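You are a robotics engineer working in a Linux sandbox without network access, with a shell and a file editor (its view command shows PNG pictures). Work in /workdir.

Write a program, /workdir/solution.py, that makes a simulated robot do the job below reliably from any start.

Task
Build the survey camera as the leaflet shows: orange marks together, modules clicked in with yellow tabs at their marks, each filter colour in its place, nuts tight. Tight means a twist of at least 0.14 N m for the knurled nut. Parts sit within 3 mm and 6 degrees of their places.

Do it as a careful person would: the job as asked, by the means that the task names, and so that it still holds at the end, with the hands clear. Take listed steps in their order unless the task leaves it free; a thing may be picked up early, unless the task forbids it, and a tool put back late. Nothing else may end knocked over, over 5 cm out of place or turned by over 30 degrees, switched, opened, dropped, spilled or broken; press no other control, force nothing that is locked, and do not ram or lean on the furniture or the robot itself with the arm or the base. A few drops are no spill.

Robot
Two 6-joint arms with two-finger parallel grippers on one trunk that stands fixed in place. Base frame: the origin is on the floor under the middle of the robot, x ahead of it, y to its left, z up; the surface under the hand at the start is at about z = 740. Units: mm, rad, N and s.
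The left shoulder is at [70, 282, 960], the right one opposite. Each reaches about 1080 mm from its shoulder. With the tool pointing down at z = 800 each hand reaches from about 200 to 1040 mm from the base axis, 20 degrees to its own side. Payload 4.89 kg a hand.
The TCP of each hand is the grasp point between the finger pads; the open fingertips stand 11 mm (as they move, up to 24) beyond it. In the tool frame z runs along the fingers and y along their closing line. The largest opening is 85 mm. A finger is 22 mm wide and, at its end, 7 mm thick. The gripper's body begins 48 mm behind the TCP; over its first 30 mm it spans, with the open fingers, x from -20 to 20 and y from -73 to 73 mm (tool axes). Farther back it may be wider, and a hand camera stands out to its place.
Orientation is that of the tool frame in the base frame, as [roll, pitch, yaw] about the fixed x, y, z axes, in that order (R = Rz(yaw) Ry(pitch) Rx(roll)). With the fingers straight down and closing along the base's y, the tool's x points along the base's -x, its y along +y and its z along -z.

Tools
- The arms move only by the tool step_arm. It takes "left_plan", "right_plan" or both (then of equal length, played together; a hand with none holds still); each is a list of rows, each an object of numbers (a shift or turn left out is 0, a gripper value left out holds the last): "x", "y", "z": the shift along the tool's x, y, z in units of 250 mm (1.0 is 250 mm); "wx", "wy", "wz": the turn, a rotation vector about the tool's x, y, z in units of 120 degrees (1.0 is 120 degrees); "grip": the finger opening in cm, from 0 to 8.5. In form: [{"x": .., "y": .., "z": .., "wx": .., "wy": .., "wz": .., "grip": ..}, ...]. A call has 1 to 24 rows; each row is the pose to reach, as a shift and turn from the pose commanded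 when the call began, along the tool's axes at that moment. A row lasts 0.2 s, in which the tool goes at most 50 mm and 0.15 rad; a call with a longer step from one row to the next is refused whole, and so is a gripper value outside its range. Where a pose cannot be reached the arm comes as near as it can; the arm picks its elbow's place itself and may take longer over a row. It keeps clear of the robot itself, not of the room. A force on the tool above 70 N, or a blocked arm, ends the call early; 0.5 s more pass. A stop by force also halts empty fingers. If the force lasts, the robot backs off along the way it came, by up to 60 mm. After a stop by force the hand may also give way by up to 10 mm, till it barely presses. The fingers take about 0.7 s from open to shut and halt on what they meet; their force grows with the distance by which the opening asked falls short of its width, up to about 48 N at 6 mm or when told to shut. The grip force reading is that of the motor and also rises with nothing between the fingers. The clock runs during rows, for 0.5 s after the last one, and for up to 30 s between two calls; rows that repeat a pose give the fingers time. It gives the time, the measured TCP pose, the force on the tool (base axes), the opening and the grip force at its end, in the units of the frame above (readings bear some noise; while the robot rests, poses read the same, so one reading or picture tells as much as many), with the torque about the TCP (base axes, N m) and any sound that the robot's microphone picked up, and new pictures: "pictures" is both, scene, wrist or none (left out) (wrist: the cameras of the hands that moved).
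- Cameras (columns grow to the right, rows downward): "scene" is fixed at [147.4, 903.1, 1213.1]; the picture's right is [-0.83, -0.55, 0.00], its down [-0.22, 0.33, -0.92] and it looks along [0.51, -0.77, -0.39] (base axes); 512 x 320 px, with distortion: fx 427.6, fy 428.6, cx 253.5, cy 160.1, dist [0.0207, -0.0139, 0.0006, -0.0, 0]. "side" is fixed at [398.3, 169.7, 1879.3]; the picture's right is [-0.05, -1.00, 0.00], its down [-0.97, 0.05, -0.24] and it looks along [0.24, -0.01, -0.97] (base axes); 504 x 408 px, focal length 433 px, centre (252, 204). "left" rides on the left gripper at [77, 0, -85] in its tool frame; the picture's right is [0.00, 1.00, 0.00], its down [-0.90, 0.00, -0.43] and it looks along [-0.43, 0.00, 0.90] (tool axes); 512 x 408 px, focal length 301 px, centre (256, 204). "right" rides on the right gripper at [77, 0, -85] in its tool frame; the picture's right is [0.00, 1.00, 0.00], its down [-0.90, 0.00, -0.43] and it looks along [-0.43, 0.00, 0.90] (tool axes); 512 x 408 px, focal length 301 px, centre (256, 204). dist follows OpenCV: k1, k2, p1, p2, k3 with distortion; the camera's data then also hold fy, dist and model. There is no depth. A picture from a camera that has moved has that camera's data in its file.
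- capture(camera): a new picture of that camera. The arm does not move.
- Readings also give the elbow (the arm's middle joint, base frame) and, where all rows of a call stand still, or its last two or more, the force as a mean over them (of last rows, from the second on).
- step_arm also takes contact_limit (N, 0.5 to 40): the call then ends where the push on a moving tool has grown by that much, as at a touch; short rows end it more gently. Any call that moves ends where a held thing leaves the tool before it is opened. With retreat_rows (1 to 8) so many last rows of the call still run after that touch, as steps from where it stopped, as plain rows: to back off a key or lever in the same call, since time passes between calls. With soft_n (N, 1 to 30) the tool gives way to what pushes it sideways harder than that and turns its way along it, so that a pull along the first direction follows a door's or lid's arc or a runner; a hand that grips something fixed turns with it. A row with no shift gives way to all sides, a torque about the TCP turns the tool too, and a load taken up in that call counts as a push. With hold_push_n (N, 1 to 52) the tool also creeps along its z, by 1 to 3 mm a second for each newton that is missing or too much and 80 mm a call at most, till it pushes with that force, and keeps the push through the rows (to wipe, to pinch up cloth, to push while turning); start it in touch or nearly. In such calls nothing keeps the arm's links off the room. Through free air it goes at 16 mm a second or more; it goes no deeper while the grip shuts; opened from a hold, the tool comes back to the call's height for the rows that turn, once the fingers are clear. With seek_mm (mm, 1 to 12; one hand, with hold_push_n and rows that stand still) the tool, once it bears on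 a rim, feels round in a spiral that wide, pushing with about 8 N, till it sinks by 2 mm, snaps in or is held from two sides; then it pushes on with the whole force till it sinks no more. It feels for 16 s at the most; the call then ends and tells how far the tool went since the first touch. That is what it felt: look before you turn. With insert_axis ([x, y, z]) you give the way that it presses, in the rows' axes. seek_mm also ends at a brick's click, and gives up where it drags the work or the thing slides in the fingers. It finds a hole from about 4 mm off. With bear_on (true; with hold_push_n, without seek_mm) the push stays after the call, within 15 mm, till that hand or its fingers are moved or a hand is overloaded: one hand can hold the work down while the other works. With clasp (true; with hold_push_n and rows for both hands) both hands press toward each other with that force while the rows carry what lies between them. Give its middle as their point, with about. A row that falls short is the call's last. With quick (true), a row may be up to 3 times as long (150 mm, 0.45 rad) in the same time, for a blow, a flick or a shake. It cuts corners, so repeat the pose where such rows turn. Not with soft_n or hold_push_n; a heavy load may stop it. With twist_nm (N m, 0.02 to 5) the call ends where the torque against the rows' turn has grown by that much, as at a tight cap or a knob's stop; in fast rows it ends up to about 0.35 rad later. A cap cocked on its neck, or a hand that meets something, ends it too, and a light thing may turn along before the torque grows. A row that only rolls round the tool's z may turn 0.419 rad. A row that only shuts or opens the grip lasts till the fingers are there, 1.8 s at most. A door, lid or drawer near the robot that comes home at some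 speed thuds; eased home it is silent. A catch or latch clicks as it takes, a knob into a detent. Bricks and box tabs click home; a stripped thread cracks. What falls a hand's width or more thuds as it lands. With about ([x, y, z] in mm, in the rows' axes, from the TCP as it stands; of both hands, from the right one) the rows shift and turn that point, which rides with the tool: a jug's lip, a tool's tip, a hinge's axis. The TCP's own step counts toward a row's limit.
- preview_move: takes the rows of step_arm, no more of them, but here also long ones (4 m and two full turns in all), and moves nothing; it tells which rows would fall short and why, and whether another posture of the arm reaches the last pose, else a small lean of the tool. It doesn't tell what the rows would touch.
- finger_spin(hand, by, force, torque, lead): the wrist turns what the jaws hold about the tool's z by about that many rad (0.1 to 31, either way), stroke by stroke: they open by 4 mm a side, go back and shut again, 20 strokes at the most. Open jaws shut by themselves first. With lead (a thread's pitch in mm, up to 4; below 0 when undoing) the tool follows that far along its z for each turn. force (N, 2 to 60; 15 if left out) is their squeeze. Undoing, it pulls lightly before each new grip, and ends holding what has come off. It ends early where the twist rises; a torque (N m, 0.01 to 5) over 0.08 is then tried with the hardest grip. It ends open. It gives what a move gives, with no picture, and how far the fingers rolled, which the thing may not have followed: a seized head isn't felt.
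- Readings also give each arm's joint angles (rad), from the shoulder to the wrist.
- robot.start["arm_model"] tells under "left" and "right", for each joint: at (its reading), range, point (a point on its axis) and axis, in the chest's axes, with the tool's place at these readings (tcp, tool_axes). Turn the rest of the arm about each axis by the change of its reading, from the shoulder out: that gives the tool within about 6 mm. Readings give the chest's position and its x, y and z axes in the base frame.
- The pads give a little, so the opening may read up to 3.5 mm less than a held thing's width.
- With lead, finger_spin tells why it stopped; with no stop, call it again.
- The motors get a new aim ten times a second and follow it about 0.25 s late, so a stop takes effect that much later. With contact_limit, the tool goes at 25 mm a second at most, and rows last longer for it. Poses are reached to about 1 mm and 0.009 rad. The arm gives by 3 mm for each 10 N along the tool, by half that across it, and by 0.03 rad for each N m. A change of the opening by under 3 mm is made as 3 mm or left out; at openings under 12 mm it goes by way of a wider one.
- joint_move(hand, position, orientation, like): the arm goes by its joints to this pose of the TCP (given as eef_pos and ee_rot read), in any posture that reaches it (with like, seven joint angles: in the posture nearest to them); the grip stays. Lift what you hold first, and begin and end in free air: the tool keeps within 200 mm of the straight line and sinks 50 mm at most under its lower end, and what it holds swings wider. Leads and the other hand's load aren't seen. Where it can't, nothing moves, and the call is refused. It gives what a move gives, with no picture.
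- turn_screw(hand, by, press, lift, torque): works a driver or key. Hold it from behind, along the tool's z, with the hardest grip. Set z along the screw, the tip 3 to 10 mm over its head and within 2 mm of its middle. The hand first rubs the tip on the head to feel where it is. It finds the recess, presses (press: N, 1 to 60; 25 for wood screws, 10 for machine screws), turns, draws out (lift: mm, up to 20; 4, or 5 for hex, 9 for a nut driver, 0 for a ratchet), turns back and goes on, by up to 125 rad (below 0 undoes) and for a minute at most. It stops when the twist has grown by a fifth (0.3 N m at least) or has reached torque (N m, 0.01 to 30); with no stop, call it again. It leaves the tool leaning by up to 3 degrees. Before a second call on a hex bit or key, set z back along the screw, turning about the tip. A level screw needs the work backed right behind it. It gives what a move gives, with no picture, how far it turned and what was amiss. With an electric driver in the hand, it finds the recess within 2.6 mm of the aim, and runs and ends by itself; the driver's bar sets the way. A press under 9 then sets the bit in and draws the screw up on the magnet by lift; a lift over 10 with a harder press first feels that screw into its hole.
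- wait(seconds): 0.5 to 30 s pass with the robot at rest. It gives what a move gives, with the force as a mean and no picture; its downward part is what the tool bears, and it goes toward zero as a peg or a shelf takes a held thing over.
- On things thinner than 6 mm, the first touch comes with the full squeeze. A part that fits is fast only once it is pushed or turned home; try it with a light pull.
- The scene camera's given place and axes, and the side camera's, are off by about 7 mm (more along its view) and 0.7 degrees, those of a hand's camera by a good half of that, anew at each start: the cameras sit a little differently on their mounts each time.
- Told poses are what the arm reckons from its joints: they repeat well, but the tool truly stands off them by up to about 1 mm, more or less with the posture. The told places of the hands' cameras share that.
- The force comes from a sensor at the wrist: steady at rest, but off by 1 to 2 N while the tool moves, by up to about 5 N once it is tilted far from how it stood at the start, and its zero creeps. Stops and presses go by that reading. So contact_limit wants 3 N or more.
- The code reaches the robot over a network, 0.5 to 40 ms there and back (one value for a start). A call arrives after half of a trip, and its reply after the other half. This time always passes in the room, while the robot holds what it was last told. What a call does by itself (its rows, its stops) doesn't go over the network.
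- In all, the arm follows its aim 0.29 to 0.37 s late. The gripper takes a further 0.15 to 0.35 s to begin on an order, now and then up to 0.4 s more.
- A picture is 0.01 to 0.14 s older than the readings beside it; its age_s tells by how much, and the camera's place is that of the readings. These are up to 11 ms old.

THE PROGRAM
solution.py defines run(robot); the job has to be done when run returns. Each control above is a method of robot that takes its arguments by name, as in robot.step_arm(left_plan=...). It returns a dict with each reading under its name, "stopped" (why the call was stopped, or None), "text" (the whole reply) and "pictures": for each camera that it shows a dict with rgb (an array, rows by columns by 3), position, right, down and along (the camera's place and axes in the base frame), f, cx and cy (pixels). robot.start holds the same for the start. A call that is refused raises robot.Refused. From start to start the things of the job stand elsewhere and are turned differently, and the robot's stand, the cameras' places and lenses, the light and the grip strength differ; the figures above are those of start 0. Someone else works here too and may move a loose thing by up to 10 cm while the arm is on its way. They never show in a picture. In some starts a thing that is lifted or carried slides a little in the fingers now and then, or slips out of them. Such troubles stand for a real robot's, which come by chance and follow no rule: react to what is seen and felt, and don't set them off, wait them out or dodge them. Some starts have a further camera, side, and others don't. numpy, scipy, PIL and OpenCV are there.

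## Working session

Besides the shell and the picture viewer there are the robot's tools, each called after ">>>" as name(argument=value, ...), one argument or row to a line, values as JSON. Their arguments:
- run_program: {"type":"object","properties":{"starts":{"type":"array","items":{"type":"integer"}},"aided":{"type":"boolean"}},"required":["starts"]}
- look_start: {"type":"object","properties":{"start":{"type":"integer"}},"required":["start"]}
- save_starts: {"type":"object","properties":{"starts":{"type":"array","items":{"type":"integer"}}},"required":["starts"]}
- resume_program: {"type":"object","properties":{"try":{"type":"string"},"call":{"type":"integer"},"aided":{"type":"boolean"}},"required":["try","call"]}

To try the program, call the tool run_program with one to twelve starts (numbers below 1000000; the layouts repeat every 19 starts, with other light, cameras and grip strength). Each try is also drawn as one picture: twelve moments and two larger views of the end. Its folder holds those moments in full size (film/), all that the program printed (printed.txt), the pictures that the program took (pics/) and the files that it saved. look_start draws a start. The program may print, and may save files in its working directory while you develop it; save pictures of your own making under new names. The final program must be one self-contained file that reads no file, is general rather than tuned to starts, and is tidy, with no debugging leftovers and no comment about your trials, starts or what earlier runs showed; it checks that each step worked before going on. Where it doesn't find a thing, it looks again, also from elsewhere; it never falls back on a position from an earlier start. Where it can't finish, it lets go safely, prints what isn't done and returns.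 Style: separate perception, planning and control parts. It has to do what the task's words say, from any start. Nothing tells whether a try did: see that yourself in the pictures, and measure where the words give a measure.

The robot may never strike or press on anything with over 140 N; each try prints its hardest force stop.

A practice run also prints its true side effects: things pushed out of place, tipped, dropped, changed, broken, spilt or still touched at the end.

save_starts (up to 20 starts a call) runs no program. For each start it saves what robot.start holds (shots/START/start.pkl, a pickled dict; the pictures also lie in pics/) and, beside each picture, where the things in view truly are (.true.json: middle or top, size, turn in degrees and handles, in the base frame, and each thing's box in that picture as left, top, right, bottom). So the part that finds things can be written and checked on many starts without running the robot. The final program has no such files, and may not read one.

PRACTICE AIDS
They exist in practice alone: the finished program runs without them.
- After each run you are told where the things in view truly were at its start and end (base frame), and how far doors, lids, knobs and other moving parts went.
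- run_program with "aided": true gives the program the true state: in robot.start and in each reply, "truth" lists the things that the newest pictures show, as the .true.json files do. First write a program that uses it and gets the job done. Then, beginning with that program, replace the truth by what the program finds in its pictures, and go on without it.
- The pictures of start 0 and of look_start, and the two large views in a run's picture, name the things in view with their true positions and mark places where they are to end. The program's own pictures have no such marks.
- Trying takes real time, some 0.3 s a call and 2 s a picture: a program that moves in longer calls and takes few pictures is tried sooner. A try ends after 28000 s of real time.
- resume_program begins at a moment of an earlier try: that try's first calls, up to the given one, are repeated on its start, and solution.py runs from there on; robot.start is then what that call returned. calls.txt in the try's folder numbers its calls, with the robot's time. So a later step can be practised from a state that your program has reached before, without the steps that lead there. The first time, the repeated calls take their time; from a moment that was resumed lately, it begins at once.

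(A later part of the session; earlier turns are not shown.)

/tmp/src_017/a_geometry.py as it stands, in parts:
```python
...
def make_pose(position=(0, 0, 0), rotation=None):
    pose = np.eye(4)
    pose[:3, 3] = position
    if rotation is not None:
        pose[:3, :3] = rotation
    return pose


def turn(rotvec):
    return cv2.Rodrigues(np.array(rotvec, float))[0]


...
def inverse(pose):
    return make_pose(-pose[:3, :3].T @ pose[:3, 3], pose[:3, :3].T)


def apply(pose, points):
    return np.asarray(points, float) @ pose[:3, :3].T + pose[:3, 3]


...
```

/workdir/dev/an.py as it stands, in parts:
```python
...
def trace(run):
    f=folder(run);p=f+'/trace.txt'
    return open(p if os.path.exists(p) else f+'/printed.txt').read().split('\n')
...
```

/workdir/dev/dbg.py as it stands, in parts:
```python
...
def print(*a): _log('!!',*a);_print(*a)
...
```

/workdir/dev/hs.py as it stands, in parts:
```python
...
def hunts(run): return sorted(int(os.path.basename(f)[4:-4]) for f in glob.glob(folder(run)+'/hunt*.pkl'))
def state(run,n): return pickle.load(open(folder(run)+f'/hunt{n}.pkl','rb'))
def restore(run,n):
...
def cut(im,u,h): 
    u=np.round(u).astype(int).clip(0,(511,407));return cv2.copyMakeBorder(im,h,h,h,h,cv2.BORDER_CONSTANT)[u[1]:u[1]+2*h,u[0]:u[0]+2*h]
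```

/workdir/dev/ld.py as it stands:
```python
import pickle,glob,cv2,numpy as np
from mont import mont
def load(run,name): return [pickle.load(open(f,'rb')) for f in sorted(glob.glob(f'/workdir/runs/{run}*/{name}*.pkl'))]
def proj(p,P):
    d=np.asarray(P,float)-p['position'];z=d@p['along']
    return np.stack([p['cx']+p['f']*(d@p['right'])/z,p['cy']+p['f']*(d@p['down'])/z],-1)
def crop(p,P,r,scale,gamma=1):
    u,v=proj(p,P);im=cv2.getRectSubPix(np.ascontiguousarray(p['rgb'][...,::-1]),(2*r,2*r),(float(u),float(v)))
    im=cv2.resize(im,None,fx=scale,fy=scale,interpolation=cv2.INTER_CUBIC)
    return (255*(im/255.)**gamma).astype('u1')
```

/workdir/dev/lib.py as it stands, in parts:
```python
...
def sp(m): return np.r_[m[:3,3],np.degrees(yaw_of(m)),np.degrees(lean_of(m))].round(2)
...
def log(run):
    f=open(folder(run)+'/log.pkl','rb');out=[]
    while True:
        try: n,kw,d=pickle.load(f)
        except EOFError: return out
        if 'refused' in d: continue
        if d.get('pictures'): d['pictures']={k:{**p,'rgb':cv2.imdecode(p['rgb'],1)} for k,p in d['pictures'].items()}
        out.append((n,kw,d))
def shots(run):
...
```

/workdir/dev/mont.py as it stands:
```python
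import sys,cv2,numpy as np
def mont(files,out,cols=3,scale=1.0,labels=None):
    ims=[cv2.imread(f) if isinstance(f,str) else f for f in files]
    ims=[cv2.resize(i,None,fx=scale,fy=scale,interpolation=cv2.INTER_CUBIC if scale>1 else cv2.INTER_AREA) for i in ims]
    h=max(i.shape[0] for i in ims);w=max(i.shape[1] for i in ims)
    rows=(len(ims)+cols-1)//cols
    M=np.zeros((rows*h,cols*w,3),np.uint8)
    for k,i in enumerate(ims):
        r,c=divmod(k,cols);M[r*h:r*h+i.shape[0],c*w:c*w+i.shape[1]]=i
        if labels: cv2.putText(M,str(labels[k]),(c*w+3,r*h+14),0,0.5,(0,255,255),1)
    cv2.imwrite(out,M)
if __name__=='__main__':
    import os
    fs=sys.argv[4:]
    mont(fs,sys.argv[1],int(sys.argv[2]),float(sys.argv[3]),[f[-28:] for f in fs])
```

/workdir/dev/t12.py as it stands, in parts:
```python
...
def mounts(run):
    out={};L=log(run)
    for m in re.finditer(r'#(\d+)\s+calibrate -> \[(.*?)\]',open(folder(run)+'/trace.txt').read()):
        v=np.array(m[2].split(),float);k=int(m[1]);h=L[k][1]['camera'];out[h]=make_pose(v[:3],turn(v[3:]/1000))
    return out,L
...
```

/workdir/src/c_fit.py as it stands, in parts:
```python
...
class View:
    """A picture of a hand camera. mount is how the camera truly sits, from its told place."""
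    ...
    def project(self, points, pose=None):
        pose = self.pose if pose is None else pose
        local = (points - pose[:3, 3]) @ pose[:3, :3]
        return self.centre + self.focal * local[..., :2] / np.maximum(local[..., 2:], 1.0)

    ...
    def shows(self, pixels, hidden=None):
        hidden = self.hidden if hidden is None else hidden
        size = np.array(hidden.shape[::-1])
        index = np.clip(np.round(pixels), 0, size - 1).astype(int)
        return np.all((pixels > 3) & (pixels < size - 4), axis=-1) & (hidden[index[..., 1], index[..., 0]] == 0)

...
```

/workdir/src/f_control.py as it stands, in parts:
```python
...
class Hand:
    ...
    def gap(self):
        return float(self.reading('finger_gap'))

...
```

```bash
cd /workdir; cat dev/mk.sh dev/rec.py dev/dbg.py dev/drop.py dev/r1.py dev/hs.py dev/tr.sh dev/lib.py dev/ed.py dev/sh.py dev/tru.py dev/calls.py
```

```text
#!/bin/bash
# usage: mk.sh extra-files...
cd /workdir; cat src/[a-y]_*.py dev/rec.py "$@" > solution.py; python3 -m py_compile solution.py

# ---- development recorder (never part of the final file) ----
import pickle as _pickle, traceback as _tb
class _Rec:
    def __init__(s,robot):
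        s._r=robot;s.start=robot.start;s.Refused=robot.Refused;s.n=0
        s._f=open('log.pkl','wb');s._save('start',{},robot.start)
    def _save(s,name,kw,d):
        e=dict(d)
        if e.get('pictures'): e['pictures']={k:{**p,'rgb':cv2.imencode('.png',np.ascontiguousarray(p['rgb']))[1]} for k,p in e['pictures'].items()}
        _pickle.dump((name,kw,e),s._f);s._f.flush()
    def __getattr__(s,name):
        f=getattr(s._r,name)
        def call(**kw):
            try: d=f(**kw)
            except s.Refused as x:
                s._save(name,kw,{'refused':str(x)});raise
            s.n+=1;s._save(name,kw,d);return d
        return call
def sp(m): return np.r_[m[:3,3],np.degrees(yaw_of(m)),np.degrees(lean_of(m))].round(2)
def show(m): return np.r_[m[:3,3],Rotation.from_matrix(m[:3,:3]).as_rotvec()*1000].round(2)
np.set_printoptions(suppress=True,linewidth=200)

# ---- development tracing ----
_tf=open('trace.txt','w');_print=print
def _log(*a,**k): _print(*a,file=_tf,flush=True)
def print(*a): _log('!!',*a);_print(*a)
def _trace(cls,name,before=None,after=None):
    f=getattr(cls,name)
    def g(self,*a,**k):
        h=getattr(self,'hand',self)
        if before: _log(f'#{h.robot.n} t{h.reply["clock"]:.0f}',name,before(self,*a,**k),flush=True)
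        r=f(self,*a,**k);h=getattr(self,'hand',self)
        if after: _log(f'#{h.robot.n}  ',name,'->',after(self,r,*a,**k),flush=True)
        return r
    setattr(cls,name,g)
def _mv(s,m): return f"{'L' if m.side>0 else 'R'} {m.part.name} {sp(m.pick.pose)[:4]} -> {m.step.name if m.step else sp(m.place.pose)[:4]} cost {m.cost:.0f} tilt {np.degrees(np.arccos(-m.hold[2,2])):.0f} w{m.grip.width} slants {np.degrees(slant_of(m.pick.pose@m.hold)):.0f} {np.degrees(slant_of(m.place.pose@m.hold)):.0f} gaps {m.pick.gap} {m.place.gap}"
for _n in ('fit','drag','relocate'): _trace(Builder,_n,_mv)
_trace(Builder,'turn_over',lambda s,a,b:_mv(s,a)+' THEN '+_mv(s,b))
import resource as _res
_trace(Builder,'sight',None,lambda s,r,p,**k:f'{r.name} {sp(r.pose)[:4]} d{apart(r.pose,p.pose):.1f} s{r.score:.2f} m{r.mark:.2f}')
_trace(Builder,'calibrate',None,lambda s,r,side:f'{show(s.hand.mount)} z {r:.2f}')
_trace(Builder,'take_stock',lambda s,*a:a,lambda s,r,*a:[(p.name[:3]+'*'*p.stray,*p.place.round().astype(int).tolist()) for p in s.scene.loose]+[_res.getrusage(0).ru_maxrss//1024])
_hunt=Builder.hunt
def _hunt2(s,sought,views):
    sc=s.scene;n=s.hand.robot.n;k=len(sc.loose)
    st=dict(bench_z=sc.bench_z,done=[LEAFLET.index(x) for x in sc.done],A=sc.assembly.pose,loose=[(p.kind.name,p.pose,p.colour,p.stray) for p in sc.loose],misses=list(sc.misses),lost_at=dict(sc.lost_at),unsure=[(p.kind.name,p.pose,p.colour) for p in sc.unsure],bench=np.packbits(sc.bench),tray=np.packbits(sc.tray),sought=(sought.kind.name,sought.colour),mounts={h.name:h.mount for h in s.hands.values()},told=[v.told for v in views])
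    try: _hunt(s,sought,views)
    finally:
        st['end']=s.hand.robot.n;_pickle.dump(st,open(f'hunt{n}.pkl','wb'))
    f=sc.loose[-1] if len(sc.loose)>k else None
    _log(f'#{n}-{s.hand.robot.n} hunt {sought.name} ->',f and f'{sp(f.pose)} s{f.score:.2f} stray {f.stray}')
Builder.hunt=_hunt2
_trace(Hand,'close_on',None,lambda s,r,m:f'grip -> gap {s.gap}')
def _st(s,r,*a,**k): return f"{a} {k} z {s.load_z if s.load else 0:.1f} F {s.reading('force')} M {s.reading('moment')} gap {s.gap} {s.reply.get('heard','')} {r}"
for _n in ('press','spin'): _trace(Hand,_n,None,_st)
_trace(Builder,'insert',lambda s,st,seat:f'seat z {seat[2,3]:.1f}')
_trace(Builder,'confirm',lambda s,st:'',lambda s,r,st:f'{sp(s.scene.assembly.pose)} s{s.scene.assembly.score:.2f}')
_trace(Hand,'wrench',None,_st)

# ---- development: deliberate drops ----
PLANS=[([0,1,2,4,6],7),([7,8,10,12],13),([13,14,15,17],18),([0,3,9,16],18)]
class Dropper(Builder):
    def __init__(s,robot):
        super().__init__(robot);s.rng=np.random.default_rng(int(abs(robot.start['left_eef_pos'][0]*robot.start['right_eef_pos'][1])*7)+int(robot.start['pictures']['left']['rgb'].sum())%1000)
        todo,s.last=PLANS[s.rng.integers(len(PLANS))];s.todo=list(todo)
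    def take(s,move):
        move=super().take(move);k=len(s.scene.done);sc=s.scene;h=s.hand;R=s.rng
        if not move.step or k not in s.todo: return move
        s.todo.remove(k);small=not move.part.kind.mark
        for _ in range(200):
            u=R.random();a,b=move.pick.pose[:2,3],move.place.pose[:2,3]
            if u<.3: what='seat';xy=b+R.normal(0,8,2)
            elif u<.6: what='assembly';xy=apply(sc.assembly.pose,(R.uniform(-90,90),R.uniform(-60,60),0))[:2]
            elif u<.8: what='way';xy=a+R.random()*(b-a)
            else:
                what='rim';rims=sc.fixtures[sc.fixtures[:,2]==4.3];xy=rims[R.integers(len(rims)),:2]+R.normal(0,5,2)
            tilt=R.choice([0,0,-.7]) if small and what in('way','rim') else 0
            tool=(move.pick if what!='seat' else move.place).pose@move.hold
            tool=make_pose((*xy,sc.bench_z+HOVER+(tool[2,3]-move.pick.pose[2,3] if what!='seat' else tool[2,3]-sc.bench_z-R.uniform(0,25))),tool[:3,:3]@turn((0,tilt,0)))
            G=ndimage.distance_transform_edt(sc.ground)[sc.grid.cell(xy)]*2
            if G>55 and stretch(h.side,tool)<795 and abs(wrist_turn(h.side,tool))<2.7 and np.linalg.norm(xy-b)<330: break
        s.travel(tool);_log(f'#{h.robot.n} DROP {move.part.name} {what} {xy.round()} tilt {tilt}')
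        h.set_gap(h.gap+14);h.rise(25);h.set_gap(0);s.check_load()
    def advance(s):
        if len(s.scene.done)>=s.last: raise KeyError('enough')
        super().advance()
def run(robot):
    b=Dropper(_Rec(robot))
    try: b.build()
    except KeyError: pass
    except Exception: print(_tb.format_exc()[-700:])
    b.withdraw();_log('END');_print('DONE',len(b.scene.done),'of',b.last,b.faults,b.hand.reply['clock'])
print=lambda *a:_log('!!',*a) or ('Error' in str(a[0]) and _print(*a))
def run(robot):
    b=Builder(_Rec(robot))
    try: b.build()
    except Exception: print(_tb.format_exc()[-700:])
    b.withdraw();_print('DONE',len(b.scene.done),b.faults,b.hand.reply['clock'])
from lib import *
KINDS={k.name:k for k in(CHASSIS,BOARD,COVER,MODULE,CUP,NUT)}
_L={}
def getlog(run):
    if run not in _L: _L.clear();_L[run]=shots(run)
    return _L[run]
def hunts(run): return sorted(int(os.path.basename(f)[4:-4]) for f in glob.glob(folder(run)+'/hunt*.pkl'))
def state(run,n): return pickle.load(open(folder(run)+f'/hunt{n}.pkl','rb'))
def restore(run,n):
    st=state(run,n);S=getlog(run);mk=lambda k:View(S[k][1],S[k][2],st['mounts'][S[k][0]])
    sc=Scene();sc.bench_z=st['bench_z'];sc.done=[LEAFLET[i] for i in st['done']];sc.assembly=Part(assembly_kind(sc.done),st['A'])
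    sc.loose=[Part(KINDS[a],b,colour=c,stray=d) for a,b,c,d in st['loose']];sc.misses=st['misses'];sc.lost_at=st['lost_at'];sc.unsure=[Part(KINDS[a],b,colour=c) for a,b,c in st.get('unsure',[])]
    un=lambda b:np.unpackbits(b)[:np.prod(sc.grid.shape)].reshape(sc.grid.shape)>0
    sc.bench,sc.tray=un(st['bench']),un(st['tray'])
    ks=[max(k for k in S if k<=n and np.allclose(S[k][1]['position'],t[:3,3],atol=.01)) for t in st['told']]
    views=[mk(k) for k in ks];sc._map_ground(views,sc.loose)
    near=[k for k in S if n<k<=st['end']];m=st.get('per',4)
    groups=[near[i:i+m] for i in range(0,len(near),m)]
    sought=Part(KINDS[st['sought'][0]],np.eye(4),mark=0.,colour=st['sought'][1],stray=True)
    return sc,views,sought,groups,mk
def aim_of(vs):
    A=sum(np.eye(3)-np.outer(v.pose[:3,2],v.pose[:3,2]) for v in vs);b=sum((np.eye(3)-np.outer(v.pose[:3,2],v.pose[:3,2]))@v.eye for v in vs)
    return np.linalg.solve(A,b)
def cut(im,u,h): 
    u=np.round(u).astype(int).clip(0,(511,407));return cv2.copyMakeBorder(im,h,h,h,h,cv2.BORDER_CONSTANT)[u[1]:u[1]+2*h,u[0]:u[0]+2*h]
#!/bin/bash
# tr.sh run_start [from-line-pattern-count] : compact trace
grep -E "DROP|!!|hunt|turn_over|relocate|drag| fit " /workdir/runs/$1/trace.txt | sed -e 's/Trying again: //; s/filter cup/cup/g; s/  */ /g; s/\.[0-9]*\([] ]\)/\1/g; s/the left arm stopped on its way: stopped in row/L row/; s/the right arm stopped on its way: stopped in row/R row/; s/; the commanded pose is now the measured one//' | cut -c1-170
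import glob,pickle,sys,os
for _f in sorted(glob.glob('/workdir/src/[a-y]_*.py')): exec(compile(open(_f).read(),_f,'exec'))
from mont import mont
from ld import load
def overlay(view,items,scale=3,hidden=None,crop=True,gamma=.7,pad=10):
    im=cv2.resize((255*(view.rgb[...,::-1]/255.)**gamma).astype('u1'),None,fx=scale,fy=scale,interpolation=cv2.INTER_CUBIC);A=[]
    h=view.hidden if hidden is None else hidden
    cs,_=cv2.findContours(cv2.resize(h,None,fx=scale,fy=scale,interpolation=cv2.INTER_NEAREST),cv2.RETR_LIST,cv2.CHAIN_APPROX_SIMPLE);cv2.drawContours(im,cs,-1,(255,128,0),1)
    for edges,pose in items:
        m=match_edges(view,edges,pose,2,hidden);ok=m.found&(abs(m.misfit(pose))<.8)
        for u,o in zip(view.project(apply(pose,m.points)),ok):
            cv2.circle(im,tuple(((u+.5)*scale).astype(int).tolist()),1,(0,255,0) if o else (0,0,255),-1);A.append(u)
    if crop and A:
        lo=np.maximum((np.min(A,0)-pad)*scale,0).astype(int);hi=((np.max(A,0)+pad)*scale).astype(int);im=im[lo[1]:hi[1],lo[0]:hi[0]]
    return im
def show(m): return np.r_[m[:3,3],Rotation.from_matrix(m[:3,:3]).as_rotvec()*1000].round(2)
def sp(m): return np.r_[m[:3,3],np.degrees(yaw_of(m)),np.degrees(lean_of(m))].round(2)
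np.set_printoptions(suppress=True,linewidth=200)
def folder(run):
    a,_,b=str(run).partition('_');return glob.glob(f'/workdir/runs/{int(a):03d}_start{b or "*"}')[0]
def log(run):
    f=open(folder(run)+'/log.pkl','rb');out=[]
    while True:
        try: n,kw,d=pickle.load(f)
        except EOFError: return out
        if 'refused' in d: continue
        if d.get('pictures'): d['pictures']={k:{**p,'rgb':cv2.imdecode(p['rgb'],1)} for k,p in d['pictures'].items()}
        out.append((n,kw,d))
def shots(run):
    "call number -> (hand, picture, gap)"
    out={};gap={}
    for i,(n,kw,d) in enumerate(log(run)):
        for h in('left','right'):
            if h+'_finger_gap' in d: gap[h]=d[h+'_finger_gap']
        if n!='start':
            for k,p in (d.get('pictures') or {}).items(): out[i]=(k,p,gap.get(k))
    return out
def gam(p,g=.6): return (255*(p['rgb'][...,::-1]/255.)**g).astype('u1')
def sub(s,a,b,n=1):
    assert s.count(a)>=1,a
    return s.replace(a,b) if n==0 else s.replace(a,b,n)
def between(s,a,b,new):
    i=s.index(a);j=s.index(b,i) if b else len(s);return s[:i]+new+s[j:]
class F:
    def __init__(s,p): s.p='/workdir/src/'+p+'.py';s.s=open(s.p).read()
    def sub(s,a,b,n=1): s.s=sub(s.s,a,b,n);return s
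    def between(s,a,b,new): s.s=between(s.s,a,b,new);return s
    def save(s): open(s.p,'w').write(s.s)
from lib import *
# sh.py run cols scale [calls...]  (env CROP=l,t,r,b)
S=shots(sys.argv[1]);ks=[int(k) for k in sys.argv[4:]] or list(S)
c=[int(x) for x in os.environ.get('CROP','0,0,512,408').split(',')]
mont([gam(S[k][1],float(os.environ.get('G',.7)))[c[1]:c[3],c[0]:c[2]] for k in ks],'/workdir/v/a.png',int(sys.argv[2]),float(sys.argv[3]),ks);print(list(S))
from lib import *
# tru.py run name lo hi : changes of the truth
run,nm,lo,hi=sys.argv[1],sys.argv[2],int(sys.argv[3]),int(sys.argv[4])
f=open(folder(run)+'/log.pkl','rb');n=-1;seen=[]
while True:
    try: name,kw,d=pickle.load(f)
    except EOFError: break
    if 'refused' in d: continue
    n+=1
    for t in d.get('truth') or []:
        if nm in t['name'] and abs(t['centre'][1])<600 and n<=hi:
            k=np.r_[t['centre'],t['tilt']/3]
            if not any(np.linalg.norm(k-s)<2.5 for s in seen) and k[2]<805:
                seen.append(k)
                if n>=lo: print(n,[int(x) for x in t['centre']],t['tilt'],int(t['yaw']),end='; ')
print()
from lib import *
L=log(sys.argv[1])
for i in range(int(sys.argv[2]),int(sys.argv[3])+1):
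    n,kw,d=L[i]
    h='left' if 'left_plan' in kw or kw.get('hand')=='left' or kw.get('camera')=='left' else 'right'
    rows=kw.get(h+'_plan')
    if n=='capture': print(i,'capture');continue
    print(i,h[0],n if n!='step_arm' else len(rows),{k:v for k,v in kw.items() if 'plan' not in k and k!='hand'} or '',d.get(h+'_eef_pos'),d.get(h+'_force'),d.get(h+'_finger_gap'),d.get('heard') or '',(d.get('stopped') or d.get('refused') or '')[18:75], rows and {k:round(v*(250 if k in 'xyz' else 120 if k[0]=='w' else 10),1) for k,v in rows[-1].items() if abs(v)>.003 or k=='grip'})
```

```bash
cd /workdir; cd dev; ./tr.sh 020_start62 | head -150
```

```text
#41 t71 relocate L nut [719 -70 740 -30 ] -> [672 -74 740 -30 ] cost 0 tilt 0 w17 slants 0 0 gaps 30 30.2
!! the nut lies otherwise than planned.
#44 t81 relocate R nut [759 -62 740 15 ] -> [756 66 748 30 ] cost 1 tilt 0 w17 slants 0 0 gaps 30 30.2
#57 t114 drag R chassis [ 895 -80 740 -167] -> [ 785 -60 740 -179] cost 1 tilt 0 w3 slants 0 0 gaps 16 16.0
#68 t138 fit L board [912 135 748 -93] -> board at (0, 0) cost 33 tilt 0 w48 slants 0 0 gaps 61 61.0
#91 t178 fit R module [646 36 740 118] -> module at (-46, 25) cost 39 tilt 0 w14 slants 0 0 gaps 27 27.0
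#119 t221 fit L module [835 222 748 -67] -> module at (0, 25) cost 8 tilt 0 w14 slants 0 0 gaps 27 27.0
#136 t253 fit L module [ 814 332 740 -149] -> module at (46, 25) cost 44 tilt 0 w14 slants 0 0 gaps 27 27.0
!! the module lies otherwise than planned.
#159 t298 fit L module [749 195 748 -19 ] -> module at (46, 25) cost 45 tilt 0 w14 slants 0 0 gaps 27 27.0
#179 t331 fit L module [827 162 748 17 ] -> module at (-46, -25) cost 53 tilt 0 w14 slants 0 0 gaps 27 27.0
#201 t364 fit L module [799 40 748 -50] -> module at (0, -25) cost 32 tilt 0 w14 slants 0 0 gaps 27 27.0
#218 t392 fit L module [ 815 332 740 -174] -> module at (46, -25) cost 50 tilt 0 w14 slants 0 0 gaps 27 27.0
#236 t421 fit R blue cup [ 672 -288 740 0 ] -> blue cup at (-46, -25) cost 1 tilt 0 w31 slants 0 0 gaps 44 44.5
#260 t459 fit R white cup [ 832 -393 748 -15 ] -> white cup at (46, 25) cost 2 tilt 0 w31 slants 0 0 gaps 44 44.5
#278 t488 fit R purple cup [ 801 -533 740 -15 ] -> purple cup at (46, -25) cost 6 tilt 0 w31 slants 0 0 gaps 44 44.5
#302 t525 fit R green cup [ 756 -265 748 90 ] -> green cup at (-46, 25) cost 13 tilt 0 w31 slants 0 0 gaps 44 44.5
#325 t563 fit R red cup [ 854 -591 740 -15 ] -> red cup at (0, 25) cost 16 tilt 0 w31 slants 0 0 gaps 44 44.5
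#349 t599 fit R yellow cup [ 666 -215 740 0 ] -> yellow cup at (0, -25) cost 17 tilt 0 w31 slants 0 0 gaps 44 44.5
#364 t623 fit R cover [ 937 -353 748 -86] -> cover at (0, 0) cost 41 tilt 0 w14 slants 0 0 gaps 27 27.5
#374 DROP cover seat [787 -66] tilt 0
!! the cover slipped from the fingers.
#395-404 hunt cover -> [787 -66 764 179 0] s0 stray True
#404 t716 relocate L cover [787 -66 764 179] -> [812 136 748 165 ] cost 3 tilt 0 w14 slants 0 0 gaps 27 27.5
#438 t786 fit L cover [811 136 748 165] -> cover at (0, 0) cost 34 tilt 0 w14 slants 0 0 gaps 27 27.5
#462 t819 fit R nut [ 660 -138 740 15 ] -> nut at (-71, -41) cost 26 tilt 0 w17 slants 0 0 gaps 30 30.2
#470 DROP nut way [ 711 -109] tilt 0.0
!! the nut slipped from the fingers.
#491-500 hunt nut -> [ 637 -160 751 -175 179] s0 stray True
#502 t912 turn_over R nut [ 637 -160 740 15 ] -> [ 540 -60 1179 -65] cost 0 tilt 0 w17 slants 0 180 gaps 30 30 THEN L nut [ 540 -60 1167 24] -> [ 672 -186 740 -30 ] cost 
#533 t989 fit R nut [754 66 748 30 ] -> nut at (-71, -41) cost 27 tilt 0 w17 slants 0 0 gaps 30 30.2
#573 t1191 fit L nut [ 672 -186 740 -30 ] -> nut at (71, 41) cost 19 tilt 0 w17 slants 0 0 gaps 30 30.2
#582 DROP nut assembly [774 -18] tilt 0
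!! the nut slipped from the fingers.
#603-633 hunt nut -> None
#635 t1349 fit L nut [ 698 -135 740 -90 ] -> nut at (71, 41) cost 23 tilt 0 w17 slants 0 0 gaps 30 30.2
#689 t1566 fit R nut [ 755 -151 740 75 ] -> nut at (-71, 41) cost 28 tilt 0 w17 slants 0 0 gaps 30 30.2
!! no nut can be brought to its place.
#742-761 hunt nut -> [784 4 745 16 55] s0 stray True
!! no nut can be brought to its place.
#781-809 hunt nut -> None
!! no nut can be brought to its place.
#829-857 hunt nut -> None
!! no nut can be brought to its place.
#877-904 hunt nut -> None
!! no nut can be brought to its place.
#924-953 hunt nut -> None
!! no nut can be brought to its place.
#973-1003 hunt nut -> None
!! no nut can be brought to its place.
#1023-1033 hunt nut -> [793 0 748 66 83] s0 stray True
!! no nut can be brought to its place.
#1053-1081 hunt nut -> None
!! no nut can be brought to its place.
#1101-1131 hunt nut -> None
!! no nut can be brought to its place.
#1151-1178 hunt nut -> None
!! no nut can be brought to its place.
#1198-1227 hunt nut -> None
!! no nut can be brought to its place.
#1247-1276 hunt nut -> None
```

```bash
cd /workdir/dev; python3 tru.py 20_62 nut 582 1300; python3 tru.py 20_62 chassis 582 1300; python3 - <<'E'
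from hs import *
sc,views,sought,groups,mk=restore('20_62',1023)
print(groups)
ims=[]
for g in groups[-1:]:
    for k in g:
        v=mk(k);u=v.project(np.array([790,5,748.]))
        ims.append(cv2.resize(cut((255*(v.rgb[...,::-1]/255.)**.7).astype('u1'),u,60),None,fx=3,fy=3,interpolation=cv2.INTER_CUBIC))
for v in views:
    u=v.project(np.array([790,5,748.]))
    if v.shows(u): ims.append(cv2.resize(cut((255*(v.rgb[...,::-1]/255.)**.7).astype('u1'),u,60),None,fx=3,fy=3,interpolation=cv2.INTER_CUBIC))
mont(ims,'/workdir/v/a.png',4,1.0,list(range(len(ims))))
print(sp(sc.assembly.pose), apply(inverse(sc.assembly.pose),(790,5,748.)))
E
```

```text
583 [791, 1, 748] 60 85; 710 [790, 5, 748] 60 78; 

[[1026, 1028, 1031, 1033]]
[787.32 -58.24 740.08 176.88   0.  ] [  0.77144001 -63.29375864   7.91629718]
```

View /workdir/v/a.png

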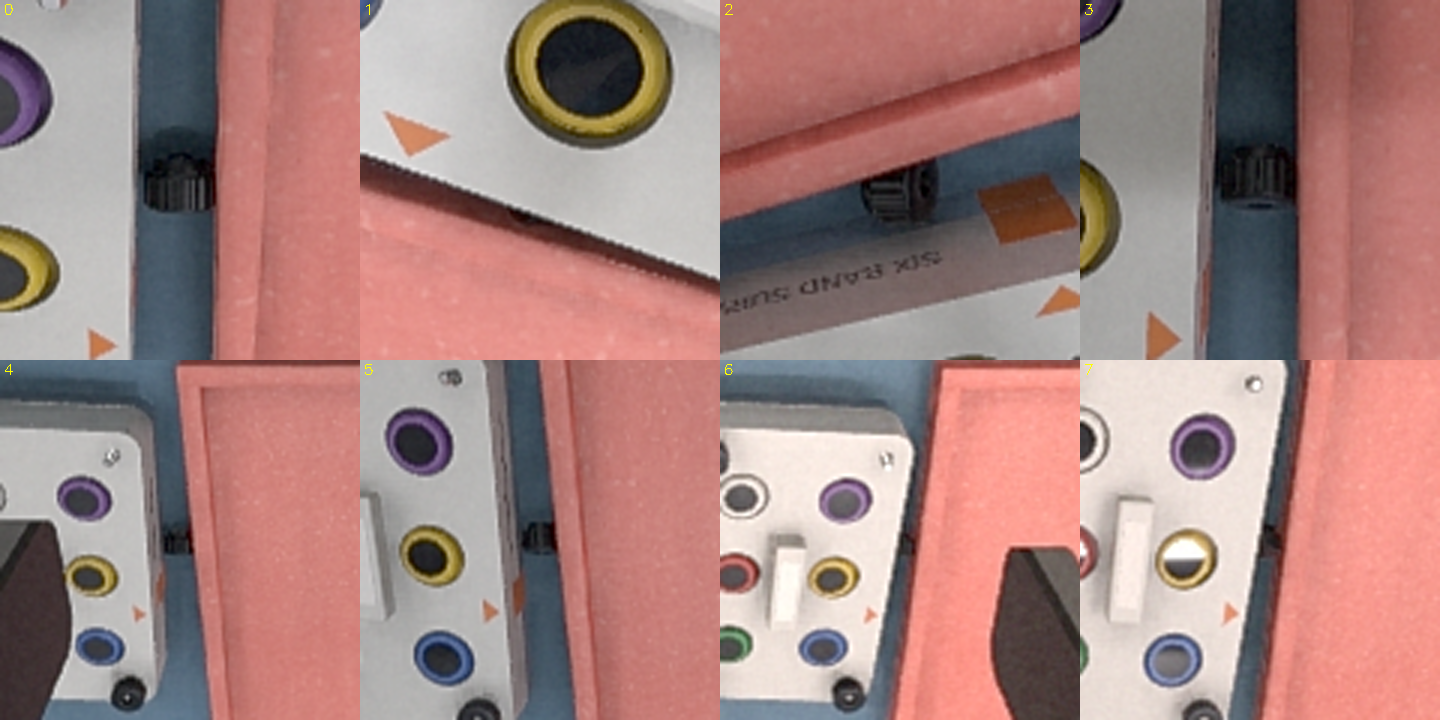

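```bash
cd /workdir/dev; for s in 55 56 57 58 59 60 61 63 64; do echo "== $s"; grep -n -B2 -A1 -E "did not close|otherwise than|did not go in|met something|not where|nothing to stand" ../runs/020_start$s/trace.txt | sed -e 's/Trying again: //; s/filter cup/cup/g; s/  */ /g' | cut -c1-150 | head -24; done
```

```text
== 55
41-#211 t494 fit L module [603.35 200.99 740.92 93.16] -> module at (-46, 25) cost 40 tilt 0 w14.0 slants 0 0 gaps 27.0 27.0
42-#213 sight -> module [603.18 202.18 740.92 153.89] d1.2 s0.87 m0.00
43:!! the module lies otherwise than planned.
44-#214 t498 fit L module [782.29 157.65 748.92 67.87] -> module at (-46, 25) cost 40 tilt 0 w14.0 slants 0 0 gaps 27.0 27.0
--
133-#555 t1251 fit R module [ 603.58 202.16 740.92 -166.01] -> module at (46, -25) cost 56 tilt 0 w14.0 slants 0 0 gaps 27.0 27.0
134-#558 sight -> module [602.44 200.94 740.92 141.66] d1.7 s0.95 m0.30
135:!! the module lies otherwise than planned.
136-#559 t1262 take_stock (1,)
--
141-#598 t1369 fit R module [602.8 202.45 740.92 145.16] -> module at (46, -25) cost 43 tilt 0 w14.0 slants 0 0 gaps 27.0 27.0
142-#601 sight -> module [601.92 201.16 740.92 145.22] d1.6 s0.79 m0.10
143:!! the fingers did not close on the module.
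144-#607 t1389 fit L module [601.92 201.16 740.92 145.22] -> module at (46, -25) cost 54 tilt 0 w14.0 slants 0 0 gaps 27.0 27.0
145-#612 sight -> module [630.33 113.39 740.92 131.24] d92.3 s1.00 m0.00
146:!! the module lies otherwise than planned.
147-#612 t1399 take_stock (3,)
--
151-#642 t1466 fit R module [630.9 113.16 740.92 116.85] -> module at (46, -25) cost 43 tilt 0 w14.0 slants 0 0 gaps 27.0 27.0
152-#644 sight -> module [ 629.38 112.53 740.92 -178.99] d1.6 s0.65 m0.02
153:!! the module lies otherwise than planned.
154-#645 t1470 fit L module [ 629.38 112.53 740.92 -178.99] -> module at (46, -25) cost 58 tilt 0 w14.0 slants 0 0 gaps 27.0 27.0
155-#648 sight -> module [630.28 113.79 740.92 136.74] d1.5 s0.81 m0.28
156:!! the module lies otherwise than planned.
== 56
35-#154 t296 fit L module [600.08 304.82 740.13 91.34] -> module at (-46, 25) cost 39 tilt 0 w14.0 slants 0 0 gaps 27.0 27.0
36-#157 sight -> module [ 599.5 303.76 740.13 -146.22] d1.2 s0.70 m0.16
37:!! the module lies otherwise than planned.
38-#158 t305 fit L module [684.41 377.6 748.13 117.92] -> module at (-46, 25) cost 41 tilt 0 w14.0 slants 0 0 gaps 27.0 27.0
== 57
== 58
30-#156 t351 fit L module [578.22 184.56 748.43 22.61] -> module at (-46, 25) cost 40 tilt 0 w14.0 slants 0 0 gaps 27.0 27.0
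31-#158 sight -> module [577.97 184.88 748.43 23.42] d0.4 s0.92 m0.42
32:!! the fingers did not close on the module.
33-#163 t363 fit L module [ 621.82 304.63 740.43 -134.47] -> module at (-46, 25) cost 47 tilt 0 w14.0 slants 0 0 gaps 27.0 27.0
34-#166 sight -> module [621.38 305.51 740.43 75.34] d1.0 s0.93 m0.40
35:!! the module lies otherwise than planned.
36-#167 t372 take_stock (2,)
--
255-#921 t2265 relocate L nut [653.34 -83.67 740.43 -15. ] -> [ 616. -102. 740.43 -30. ] cost 69 tilt 6 w17.2 slants 6 6 gaps 30.2 30.2
256-#927 sight -> nut [630.49 7.23 740.43 0. ] d93.7 s0.56 m1.00
257:!! the nut lies otherwise than planned.
258-#927 t2278 fit L nut [630.49 7.23 740.43 0. ] -> nut at (71, -41) cost 28 tilt 0 w17.2 slants 0 0 gaps 30.2 30.2
259:!! the nut is not where it was.
260-#937 t2291 take_stock (2,)
== 59
== 60
67-#181 t288 fit R module [686. 220. 748.29 -45. ] -> module at (46, -25) cost 38 tilt 0 w14.0 slants 0 0 gaps 27.0 27.0
68-#184 sight -> module [685.62 220.52 748.29 -45.54] d0.6 s0.80 m0.25
69:!! the fingers did not close on the module.
70-#191 t306 fit L module [685.62 220.52 748.29 -45.54] -> module at (46, -25) cost 42 tilt 0 w14.0 slants 0 0 gaps 27.0 27.0
71-#196 sight -> module [692.23 277.94 748.29 -40.26] d57.8 s0.98 m0.34
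72:!! the module lies otherwise than planned.
73-#196 t316 fit L module [692.23 277.94 748.29 -40.26] -> module at (46, -25) cost 39 tilt 0 w14.0 slants 0 0 gaps 27.0 27.0
== 61
9-#53 t107 relocate L white cup [703.35 -52.09 741. -30. ] -> [742. 108. 741. -15.] cost 0 tilt 0 w31.5 slants 0 0 gaps 44.5 44.5
10-#56 sight -> white cup [703.78 -51.94 741. 0. ] d0.5 s0.97 m1.00
11:!! the fingers did not close on the white cup.
12-#63 t134 relocate L nut [793.19 -9.37 741. -15. ] -> [742. 94. 741. -15.] cost 1 tilt 0 w17.2 slants 0 0 gaps 30.2 30.2
--
88-#337 t716 fit L module [857.94 413.48 749. 149.98] -> module at (-46, -25) cost 60 tilt 6 w14.0 slants 6 6 gaps 27.0 21.0
89-#339 sight -> module [ 857.45 412.05 749. -143.02] d1.5 s0.90 m0.00
90:!! the module lies otherwise than planned.
91-#339 t719 fit L module [728.84 253.96 749. 140.24] -> module at (-46, -25) cost 63 tilt 0 w14.0 slants 0 0 gaps 27.0 27.0
--
94-#351 sight -> chassis [762.96 -11.25 741. 15.5 ] d0.4 s0.86 m0.54
95-#351 t739 insert seat z 751.0
96:!! the module at (-46, -25) met something on its way down.
97-#362 sight -> chassis [763.01 -11.32 741. 15.48] d0.1 s0.88 m0.61
--
160-#521 t1030 insert seat z 755.0
161-#532 press -> (10.0,) {} z 752.1 F [-2.3, -1.2, 10.6] M [0.07, -0.01, 0.02] gap 31.3 None
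162:!! the yellow cup at (0, -25) did not go in.
163-#540 sight -> chassis [761.05 -11.62 741. 15.88] d0.3 s0.93 m0.56
== 63
18-#72 t116 fit L module [ 699.59 298.22 748.02 -104.01] -> module at (-46, 25) cost 40 tilt 0 w14.0 slants 0 0 gaps 27.0 27.0
19-#74 sight -> module [ 699.11 298.59 748.02 -107.13] d0.6 s1.00 m0.21
20:!! the fingers did not close on the module.
21-#81 t131 fit L module [ 618.66 384.22 748.02 -113. ] -> module at (-46, 25) cost 42 tilt 0 w14.0 slants 0 0 gaps 27.0 27.0
== 64
7-#51 t113 relocate L purple cup [720.09 2.13 740.8 -30. ] -> [672. -88. 740.8 -30. ] cost 1 tilt 0 w31.5 slants 0 0 gaps 44.5 44.5
8-#54 sight -> purple cup [719.45 1.81 740.8 0. ] d0.7 s0.95 m1.00
9:!! the fingers did not close on the purple cup.
10-#66 t141 relocate L purple cup [719.45 1.81 740.8 -15. ] -> [672. -88. 740.8 -30. ] cost 3 tilt 0 w31.5 slants 0 0 gaps 44.5 44.5
11-#70 sight -> purple cup [792.76 51.32 740.8 0. ] d88.5 s0.96 m1.00
12:!! the purple cup lies otherwise than planned.
13-#70 t147 drag L chassis [878.18 -41.37 740. 179.58] -> [768.18 -31.37 740. 167.58] cost 3 tilt 0 w3.0 slants 0 0 gaps 16.0 16.0
--
61-#191 press -> (10.0,) {'seek_mm': 4} z 754.6 F [5.0, 0.7, 6.3] M [0.13, -0.06, -0.01] gap 14.1 None
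62-#192 press -> (4.0,) {} z 754.7 F [5.4, 0.6, 4.2] M [0.19, -0.19, -0.02] gap 14.1 None
63:!! the module at (-46, -25) did not go in.
64-#200 sight -> chassis [770.97 -37.22 740.8 168.3 ] d2.1 s0.86 m0.50
```

```bash
cd /workdir/dev; sed -n 131,175p ../runs/020_start55/trace.txt | sed -e 's/Trying again: //; s/filter cup/cup/g; s/  */ /g' | cut -c1-150 | grep -v press; python3 - <<'E'
from hs import *
S=shots('20_55');st=state('20_55',hunts('20_55')[0])
ims=[];ks=[213,558,601,612,644,648]
for k in ks:
    v=View(S[k][1],S[k][2],st['mounts'][S[k][0]]);p=np.array([602.5,201.5,750.]) if k<610 else np.array([630,113,750.])
    u=v.project(p)
    ims.append(cv2.resize(cut((255*(v.rgb[...,::-1]/255.)**.7).astype('u1'),u,40),None,fx=5,fy=5,interpolation=cv2.INTER_CUBIC))
mont(ims,'/workdir/v/a.png',3,1.0,ks)
E
python3 tru.py 20_55 module 0 700
```

```text
#554 t1251 confirm 
#555 confirm -> [783.9 -28.28 740.92 -1.04 0. ] s0.68
#555 t1251 fit R module [ 603.58 202.16 740.92 -166.01] -> module at (46, -25) cost 56 tilt 0 w14.0 slants 0 0 gaps 27.0 27.0
#558 sight -> module [602.44 200.94 740.92 141.66] d1.7 s0.95 m0.30
!! the module lies otherwise than planned.
#559 t1262 take_stock (1,)
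#577-586 hunt yellow cup -> [ 831.51 -144.46 740.92 0. 0. ] s1.00 stray False
#586-596 hunt module -> [602.8 202.45 740.92 145.16 0. ] s0.97 stray False
#598 sight -> chassis [784.25 -28.17 740.92 -0.91] d2.5 s0.79 m0.55
#598 take_stock -> [('cov', 869, -302), ('nut', 676, 10), ('nut', 633, -93), ('nut', 662, -46), ('nut', 703, -126), ('pur', 697, -330), ('blu', 940, -
#598 t1369 fit R module [602.8 202.45 740.92 145.16] -> module at (46, -25) cost 43 tilt 0 w14.0 slants 0 0 gaps 27.0 27.0
#601 sight -> module [601.92 201.16 740.92 145.22] d1.6 s0.79 m0.10
!! the fingers did not close on the module.
#607 t1389 fit L module [601.92 201.16 740.92 145.22] -> module at (46, -25) cost 54 tilt 0 w14.0 slants 0 0 gaps 27.0 27.0
#612 sight -> module [630.33 113.39 740.92 131.24] d92.3 s1.00 m0.00
!! the module lies otherwise than planned.
#612 t1399 take_stock (3,)
#630-640 hunt yellow cup -> [ 831.65 -144.22 740.92 0. 0. ] s0.97 stray False
#642 sight -> chassis [782.71 -29.64 740.92 -0.98] d0.4 s0.80 m0.54
#642 take_stock -> [('cov', 870, -303), ('nut', 704, -126), ('nut', 634, -94), ('nut', 661, -47), ('nut', 674, 9), ('blu', 939, -124), ('pur', 697, -3
#642 t1466 fit R module [630.9 113.16 740.92 116.85] -> module at (46, -25) cost 43 tilt 0 w14.0 slants 0 0 gaps 27.0 27.0
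#644 sight -> module [ 629.38 112.53 740.92 -178.99] d1.6 s0.65 m0.02
!! the module lies otherwise than planned.
#645 t1470 fit L module [ 629.38 112.53 740.92 -178.99] -> module at (46, -25) cost 58 tilt 0 w14.0 slants 0 0 gaps 27.0 27.0
#648 sight -> module [630.28 113.79 740.92 136.74] d1.5 s0.81 m0.28
!! the module lies otherwise than planned.
#649 t1479 take_stock (5,)
#667-676 hunt module -> [630.35 114.16 740.92 140.23 0. ] s0.89 stray False
#678 sight -> chassis [783.95 -28.16 740.92 -0.94] d2.2 s0.81 m0.56
#678 take_stock -> [('cov', 869, -303), ('nut', 704, -125), ('blu', 937, -123), ('nut', 662, -46), ('nut', 633, -93), ('nut', 676, 10), ('pur', 697, -
#678 t1547 fit R module [630.35 114.16 740.92 140.23] -> module at (46, -25) cost 44 tilt 0 w14.0 slants 0 0 gaps 27.0 27.0
#681 sight -> module [628.73 112.76 740.92 140.63] d2.1 s0.79 m0.06
!! the module lies otherwise than planned.
#682 t1558 fit R module [628.73 112.76 740.92 140.63] -> module at (46, -25) cost 51 tilt 0 w14.0 slants 0 0 gaps 27.0 27.0
#684 sight -> module [629.18 112.89 740.92 140.79] d0.5 s0.72 m0.06
!! the module lies otherwise than planned.
#685 t1561 take_stock (7,)
#703-713 hunt module -> [630. 113.94 740.92 139.86 0. ] s0.83 stray False
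#715 sight -> chassis [784.21 -28.06 740.92 -0.92] d2.5 s0.80 m0.55
#715 take_stock -> [('cov', 870, -303), ('nut', 704, -126), ('nut', 662, -46), ('nut', 676, 10), ('nut', 633, -93), ('blu', 939, -124), ('pur', 697, -
#715 t1632 fit R module [630. 113.94 740.92 139.86] -> module at (46, -25) cost 44 tilt 0 w14.0 slants 0 0 gaps 27.0 27.0
#718 sight -> module [629.04 112.91 740.92 140.49] d1.4 s0.68 m0.07
!! the module lies otherwise than planned.
#719 t1642 fit R module [629.04 112.91 740.92 140.49] -> module at (46, -25) cost 51 tilt 0 w14.0 slants 0 0 gaps 27.0 27.0
#721 sight -> module [629.25 112.82 740.92 140.62] d0.2 s0.74 m0.08
0 [788, 383, 750] 0 -128; 0 [794, 206, 758] 0 164; 0 [783, 158, 758] 0 68; 0 [764, 251, 758] 0 147; 0 [603, 202, 750] 0 144; 0 [583, 43, 750] 0 91; 178 [616, 38, 756] 2 119; 179 [616, 38, 750] 2 119; 228 [737, -3, 767] 1 1; 233 [738, -3, 762] 1 0; 252 [785, -3, 767] 0 -2; 257 [784, -3, 762] 0 -2; 273 [810, -125, 751] 120 -172; 311 [763, -139, 764] 65 -104; 312 [763, -139, 756] 65 -104; 313 [764, -145, 753] 90 -143; 349 [755, -165, 750] 178 119; 386 [766, -127, 763] 106 80; 387 [766, -127, 752] 106 80; 388 [771, -131, 751] 122 30; 428 [650, -136, 762] 75 33; 429 [650, -136, 755] 75 33; 430 [641, -139, 751] 118 -170; 468 [608, -147, 760] 45 50; 469 [608, -147, 756] 45 50; 470 [618, -142, 750] 0 45; 510 [830, -6, 767] 1 -3; 511 [784, -5, 760] 0 -1; 511 [830, -6, 762] 1 -3; 529 [738, -53, 768] 1 -1; 532 [738, -53, 762] 1 -2; 548 [783, -53, 766] 0 1; 549 [784, -53, 762] 0 1; 549 [830, -4, 760] 0 -3; 603 [630, 114, 750] 0 139; 
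```

View /workdir/v/a.png

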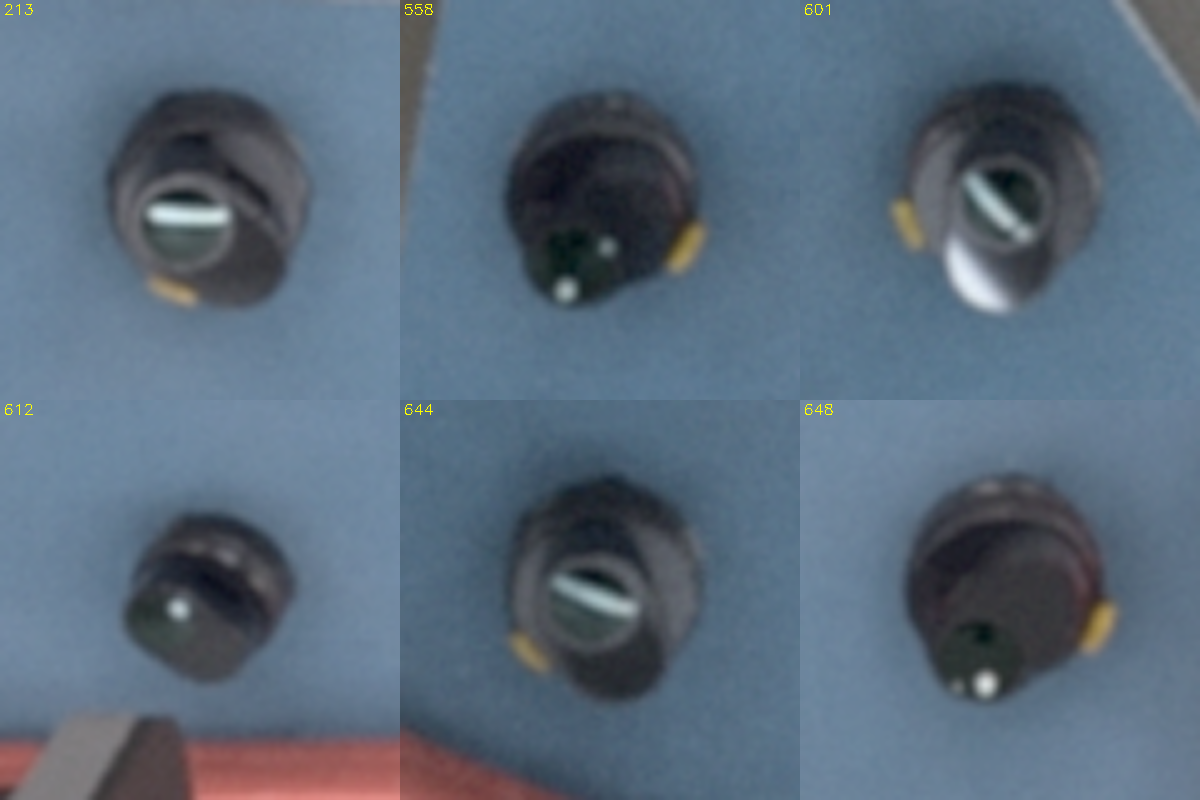

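```bash
cd /workdir/dev; sed -n 175,215p ../runs/020_start55/trace.txt | sed -e 's/Trying again: //; s/filter cup/cup/g; s/  */ /g' | cut -c1-150 | grep -v press | head -24
```

```text
#721 sight -> module [629.25 112.82 740.92 140.62] d0.2 s0.74 m0.08
#725 close_on -> grip -> gap 14.0
#728 sight -> chassis [783.26 -29.82 740.92 -0.77] d2.0 s0.71 m0.57
#728 t1657 insert seat z 750.9
#741 t1676 confirm 
#742 confirm -> [783.1 -29.75 740.92 -0.88 0. ] s0.73
#742 t1676 fit R white cup [ 765.95 -505.26 740.92 -15. ] -> white cup at (46, 25) cost 1 tilt 0 w31.5 slants 0 0 gaps 44.5 44.5
#744 sight -> white cup [ 766.65 -505.32 740.92 0. ] d0.7 s0.96 m1.00
#750 close_on -> grip -> gap 31.6
#753 sight -> chassis [782.88 -29.34 740.92 -0.97] d0.5 s0.77 m0.71
#753 t1695 insert seat z 754.9
#762 t1709 confirm 
#763 confirm -> [782.92 -29.14 740.92 -0.89 0. ] s0.72
#763 t1709 fit R purple cup [ 696.83 -330.89 748.92 0. ] -> purple cup at (46, -25) cost 6 tilt 0 w31.5 slants 0 0 gaps 44.5 44.5
#765 sight -> purple cup [ 697.53 -330.87 748.92 0. ] d0.7 s0.86 m1.00
#770 close_on -> grip -> gap 31.6
#773 sight -> chassis [783.38 -29.59 740.92 -0.75] d0.6 s0.75 m0.59
#773 t1727 insert seat z 754.9
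#779 t1738 confirm 
#780 confirm -> [783.8 -29.58 740.92 -0.75 0. ] s0.68
#780 t1738 fit R yellow cup [ 833.03 -145.4 740.92 60. ] -> yellow cup at (0, -25) cost 20 tilt 0 w31.5 slants 0 0 gaps 44.5 44.5
#782 sight -> yellow cup [ 831.11 -144.47 740.92 0. ] d2.1 s0.82 m1.00
#786 close_on -> grip -> gap 31.1
#788 DROP yellow cup way [807. -99.] tilt 0.0
```

```bash
cd /workdir/dev; cat > t20.py <<'E'
# dataset of near views of loose, upright modules
from lib import *
import re
out=[]
for d in sorted(glob.glob('/workdir/runs/01[4-7]_start*')+glob.glob('/workdir/runs/020_start*')):
    if not os.path.exists(d+'/trace.txt'): continue
    run=os.path.basename(d).replace('start','');T=open(d+'/trace.txt').read()
    cal=re.findall(r'#(\d+)\s+calibrate -> \[(.*?)\] z ([\d.]+)',T)
    if len(cal)<2: continue
    f=open(d+'/log.pkl','rb');n=-1;gap={};rows=[];mounts={};last=None
    while True:
        try: name,kw,r=pickle.load(f)
        except EOFError: break
        if 'refused' in r: continue
        n+=1
        for h in('left','right'):
            if h+'_finger_gap' in r: gap[h]=r[h+'_finger_gap']
        if name=='capture':
            last=kw['camera']
            for c in cal:
                if int(c[0])==n:
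                    x=np.array(c[1].split(),float);mounts[last]=make_pose(x[:3],turn(x[3:]/1000))
            if n>int(cal[1][0]) and last in mounts:
                p=r['pictures'][last];mods=[t for t in r.get('truth') or [] if 'module' in t['name'] and t['tilt']<2 and t['centre'][2]<759.5]
                mods=[t for t in mods if np.linalg.norm(np.array(t['centre'])-p['position'])<200]
                if mods: rows.append((run,n,p,gap[last],mounts[last],[(t['centre'],t['yaw']) for t in mods],float(np.mean([float(c[2]) for c in cal[:2]]))))
    out+=rows[:14]
print(len(out),sum(len(r[5]) for r in out));pickle.dump(out,open('/tmp/mods.pkl','wb'))
E
time python3 t20.py; ls -la /tmp/mods.pkl
```

```text
495 868
-rw-r--r-- 1 agent agent 141927381 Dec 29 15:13 /tmp/mods.pkl
real	0m6.793s
user	0m1.810s
sys	0m2.378s
```

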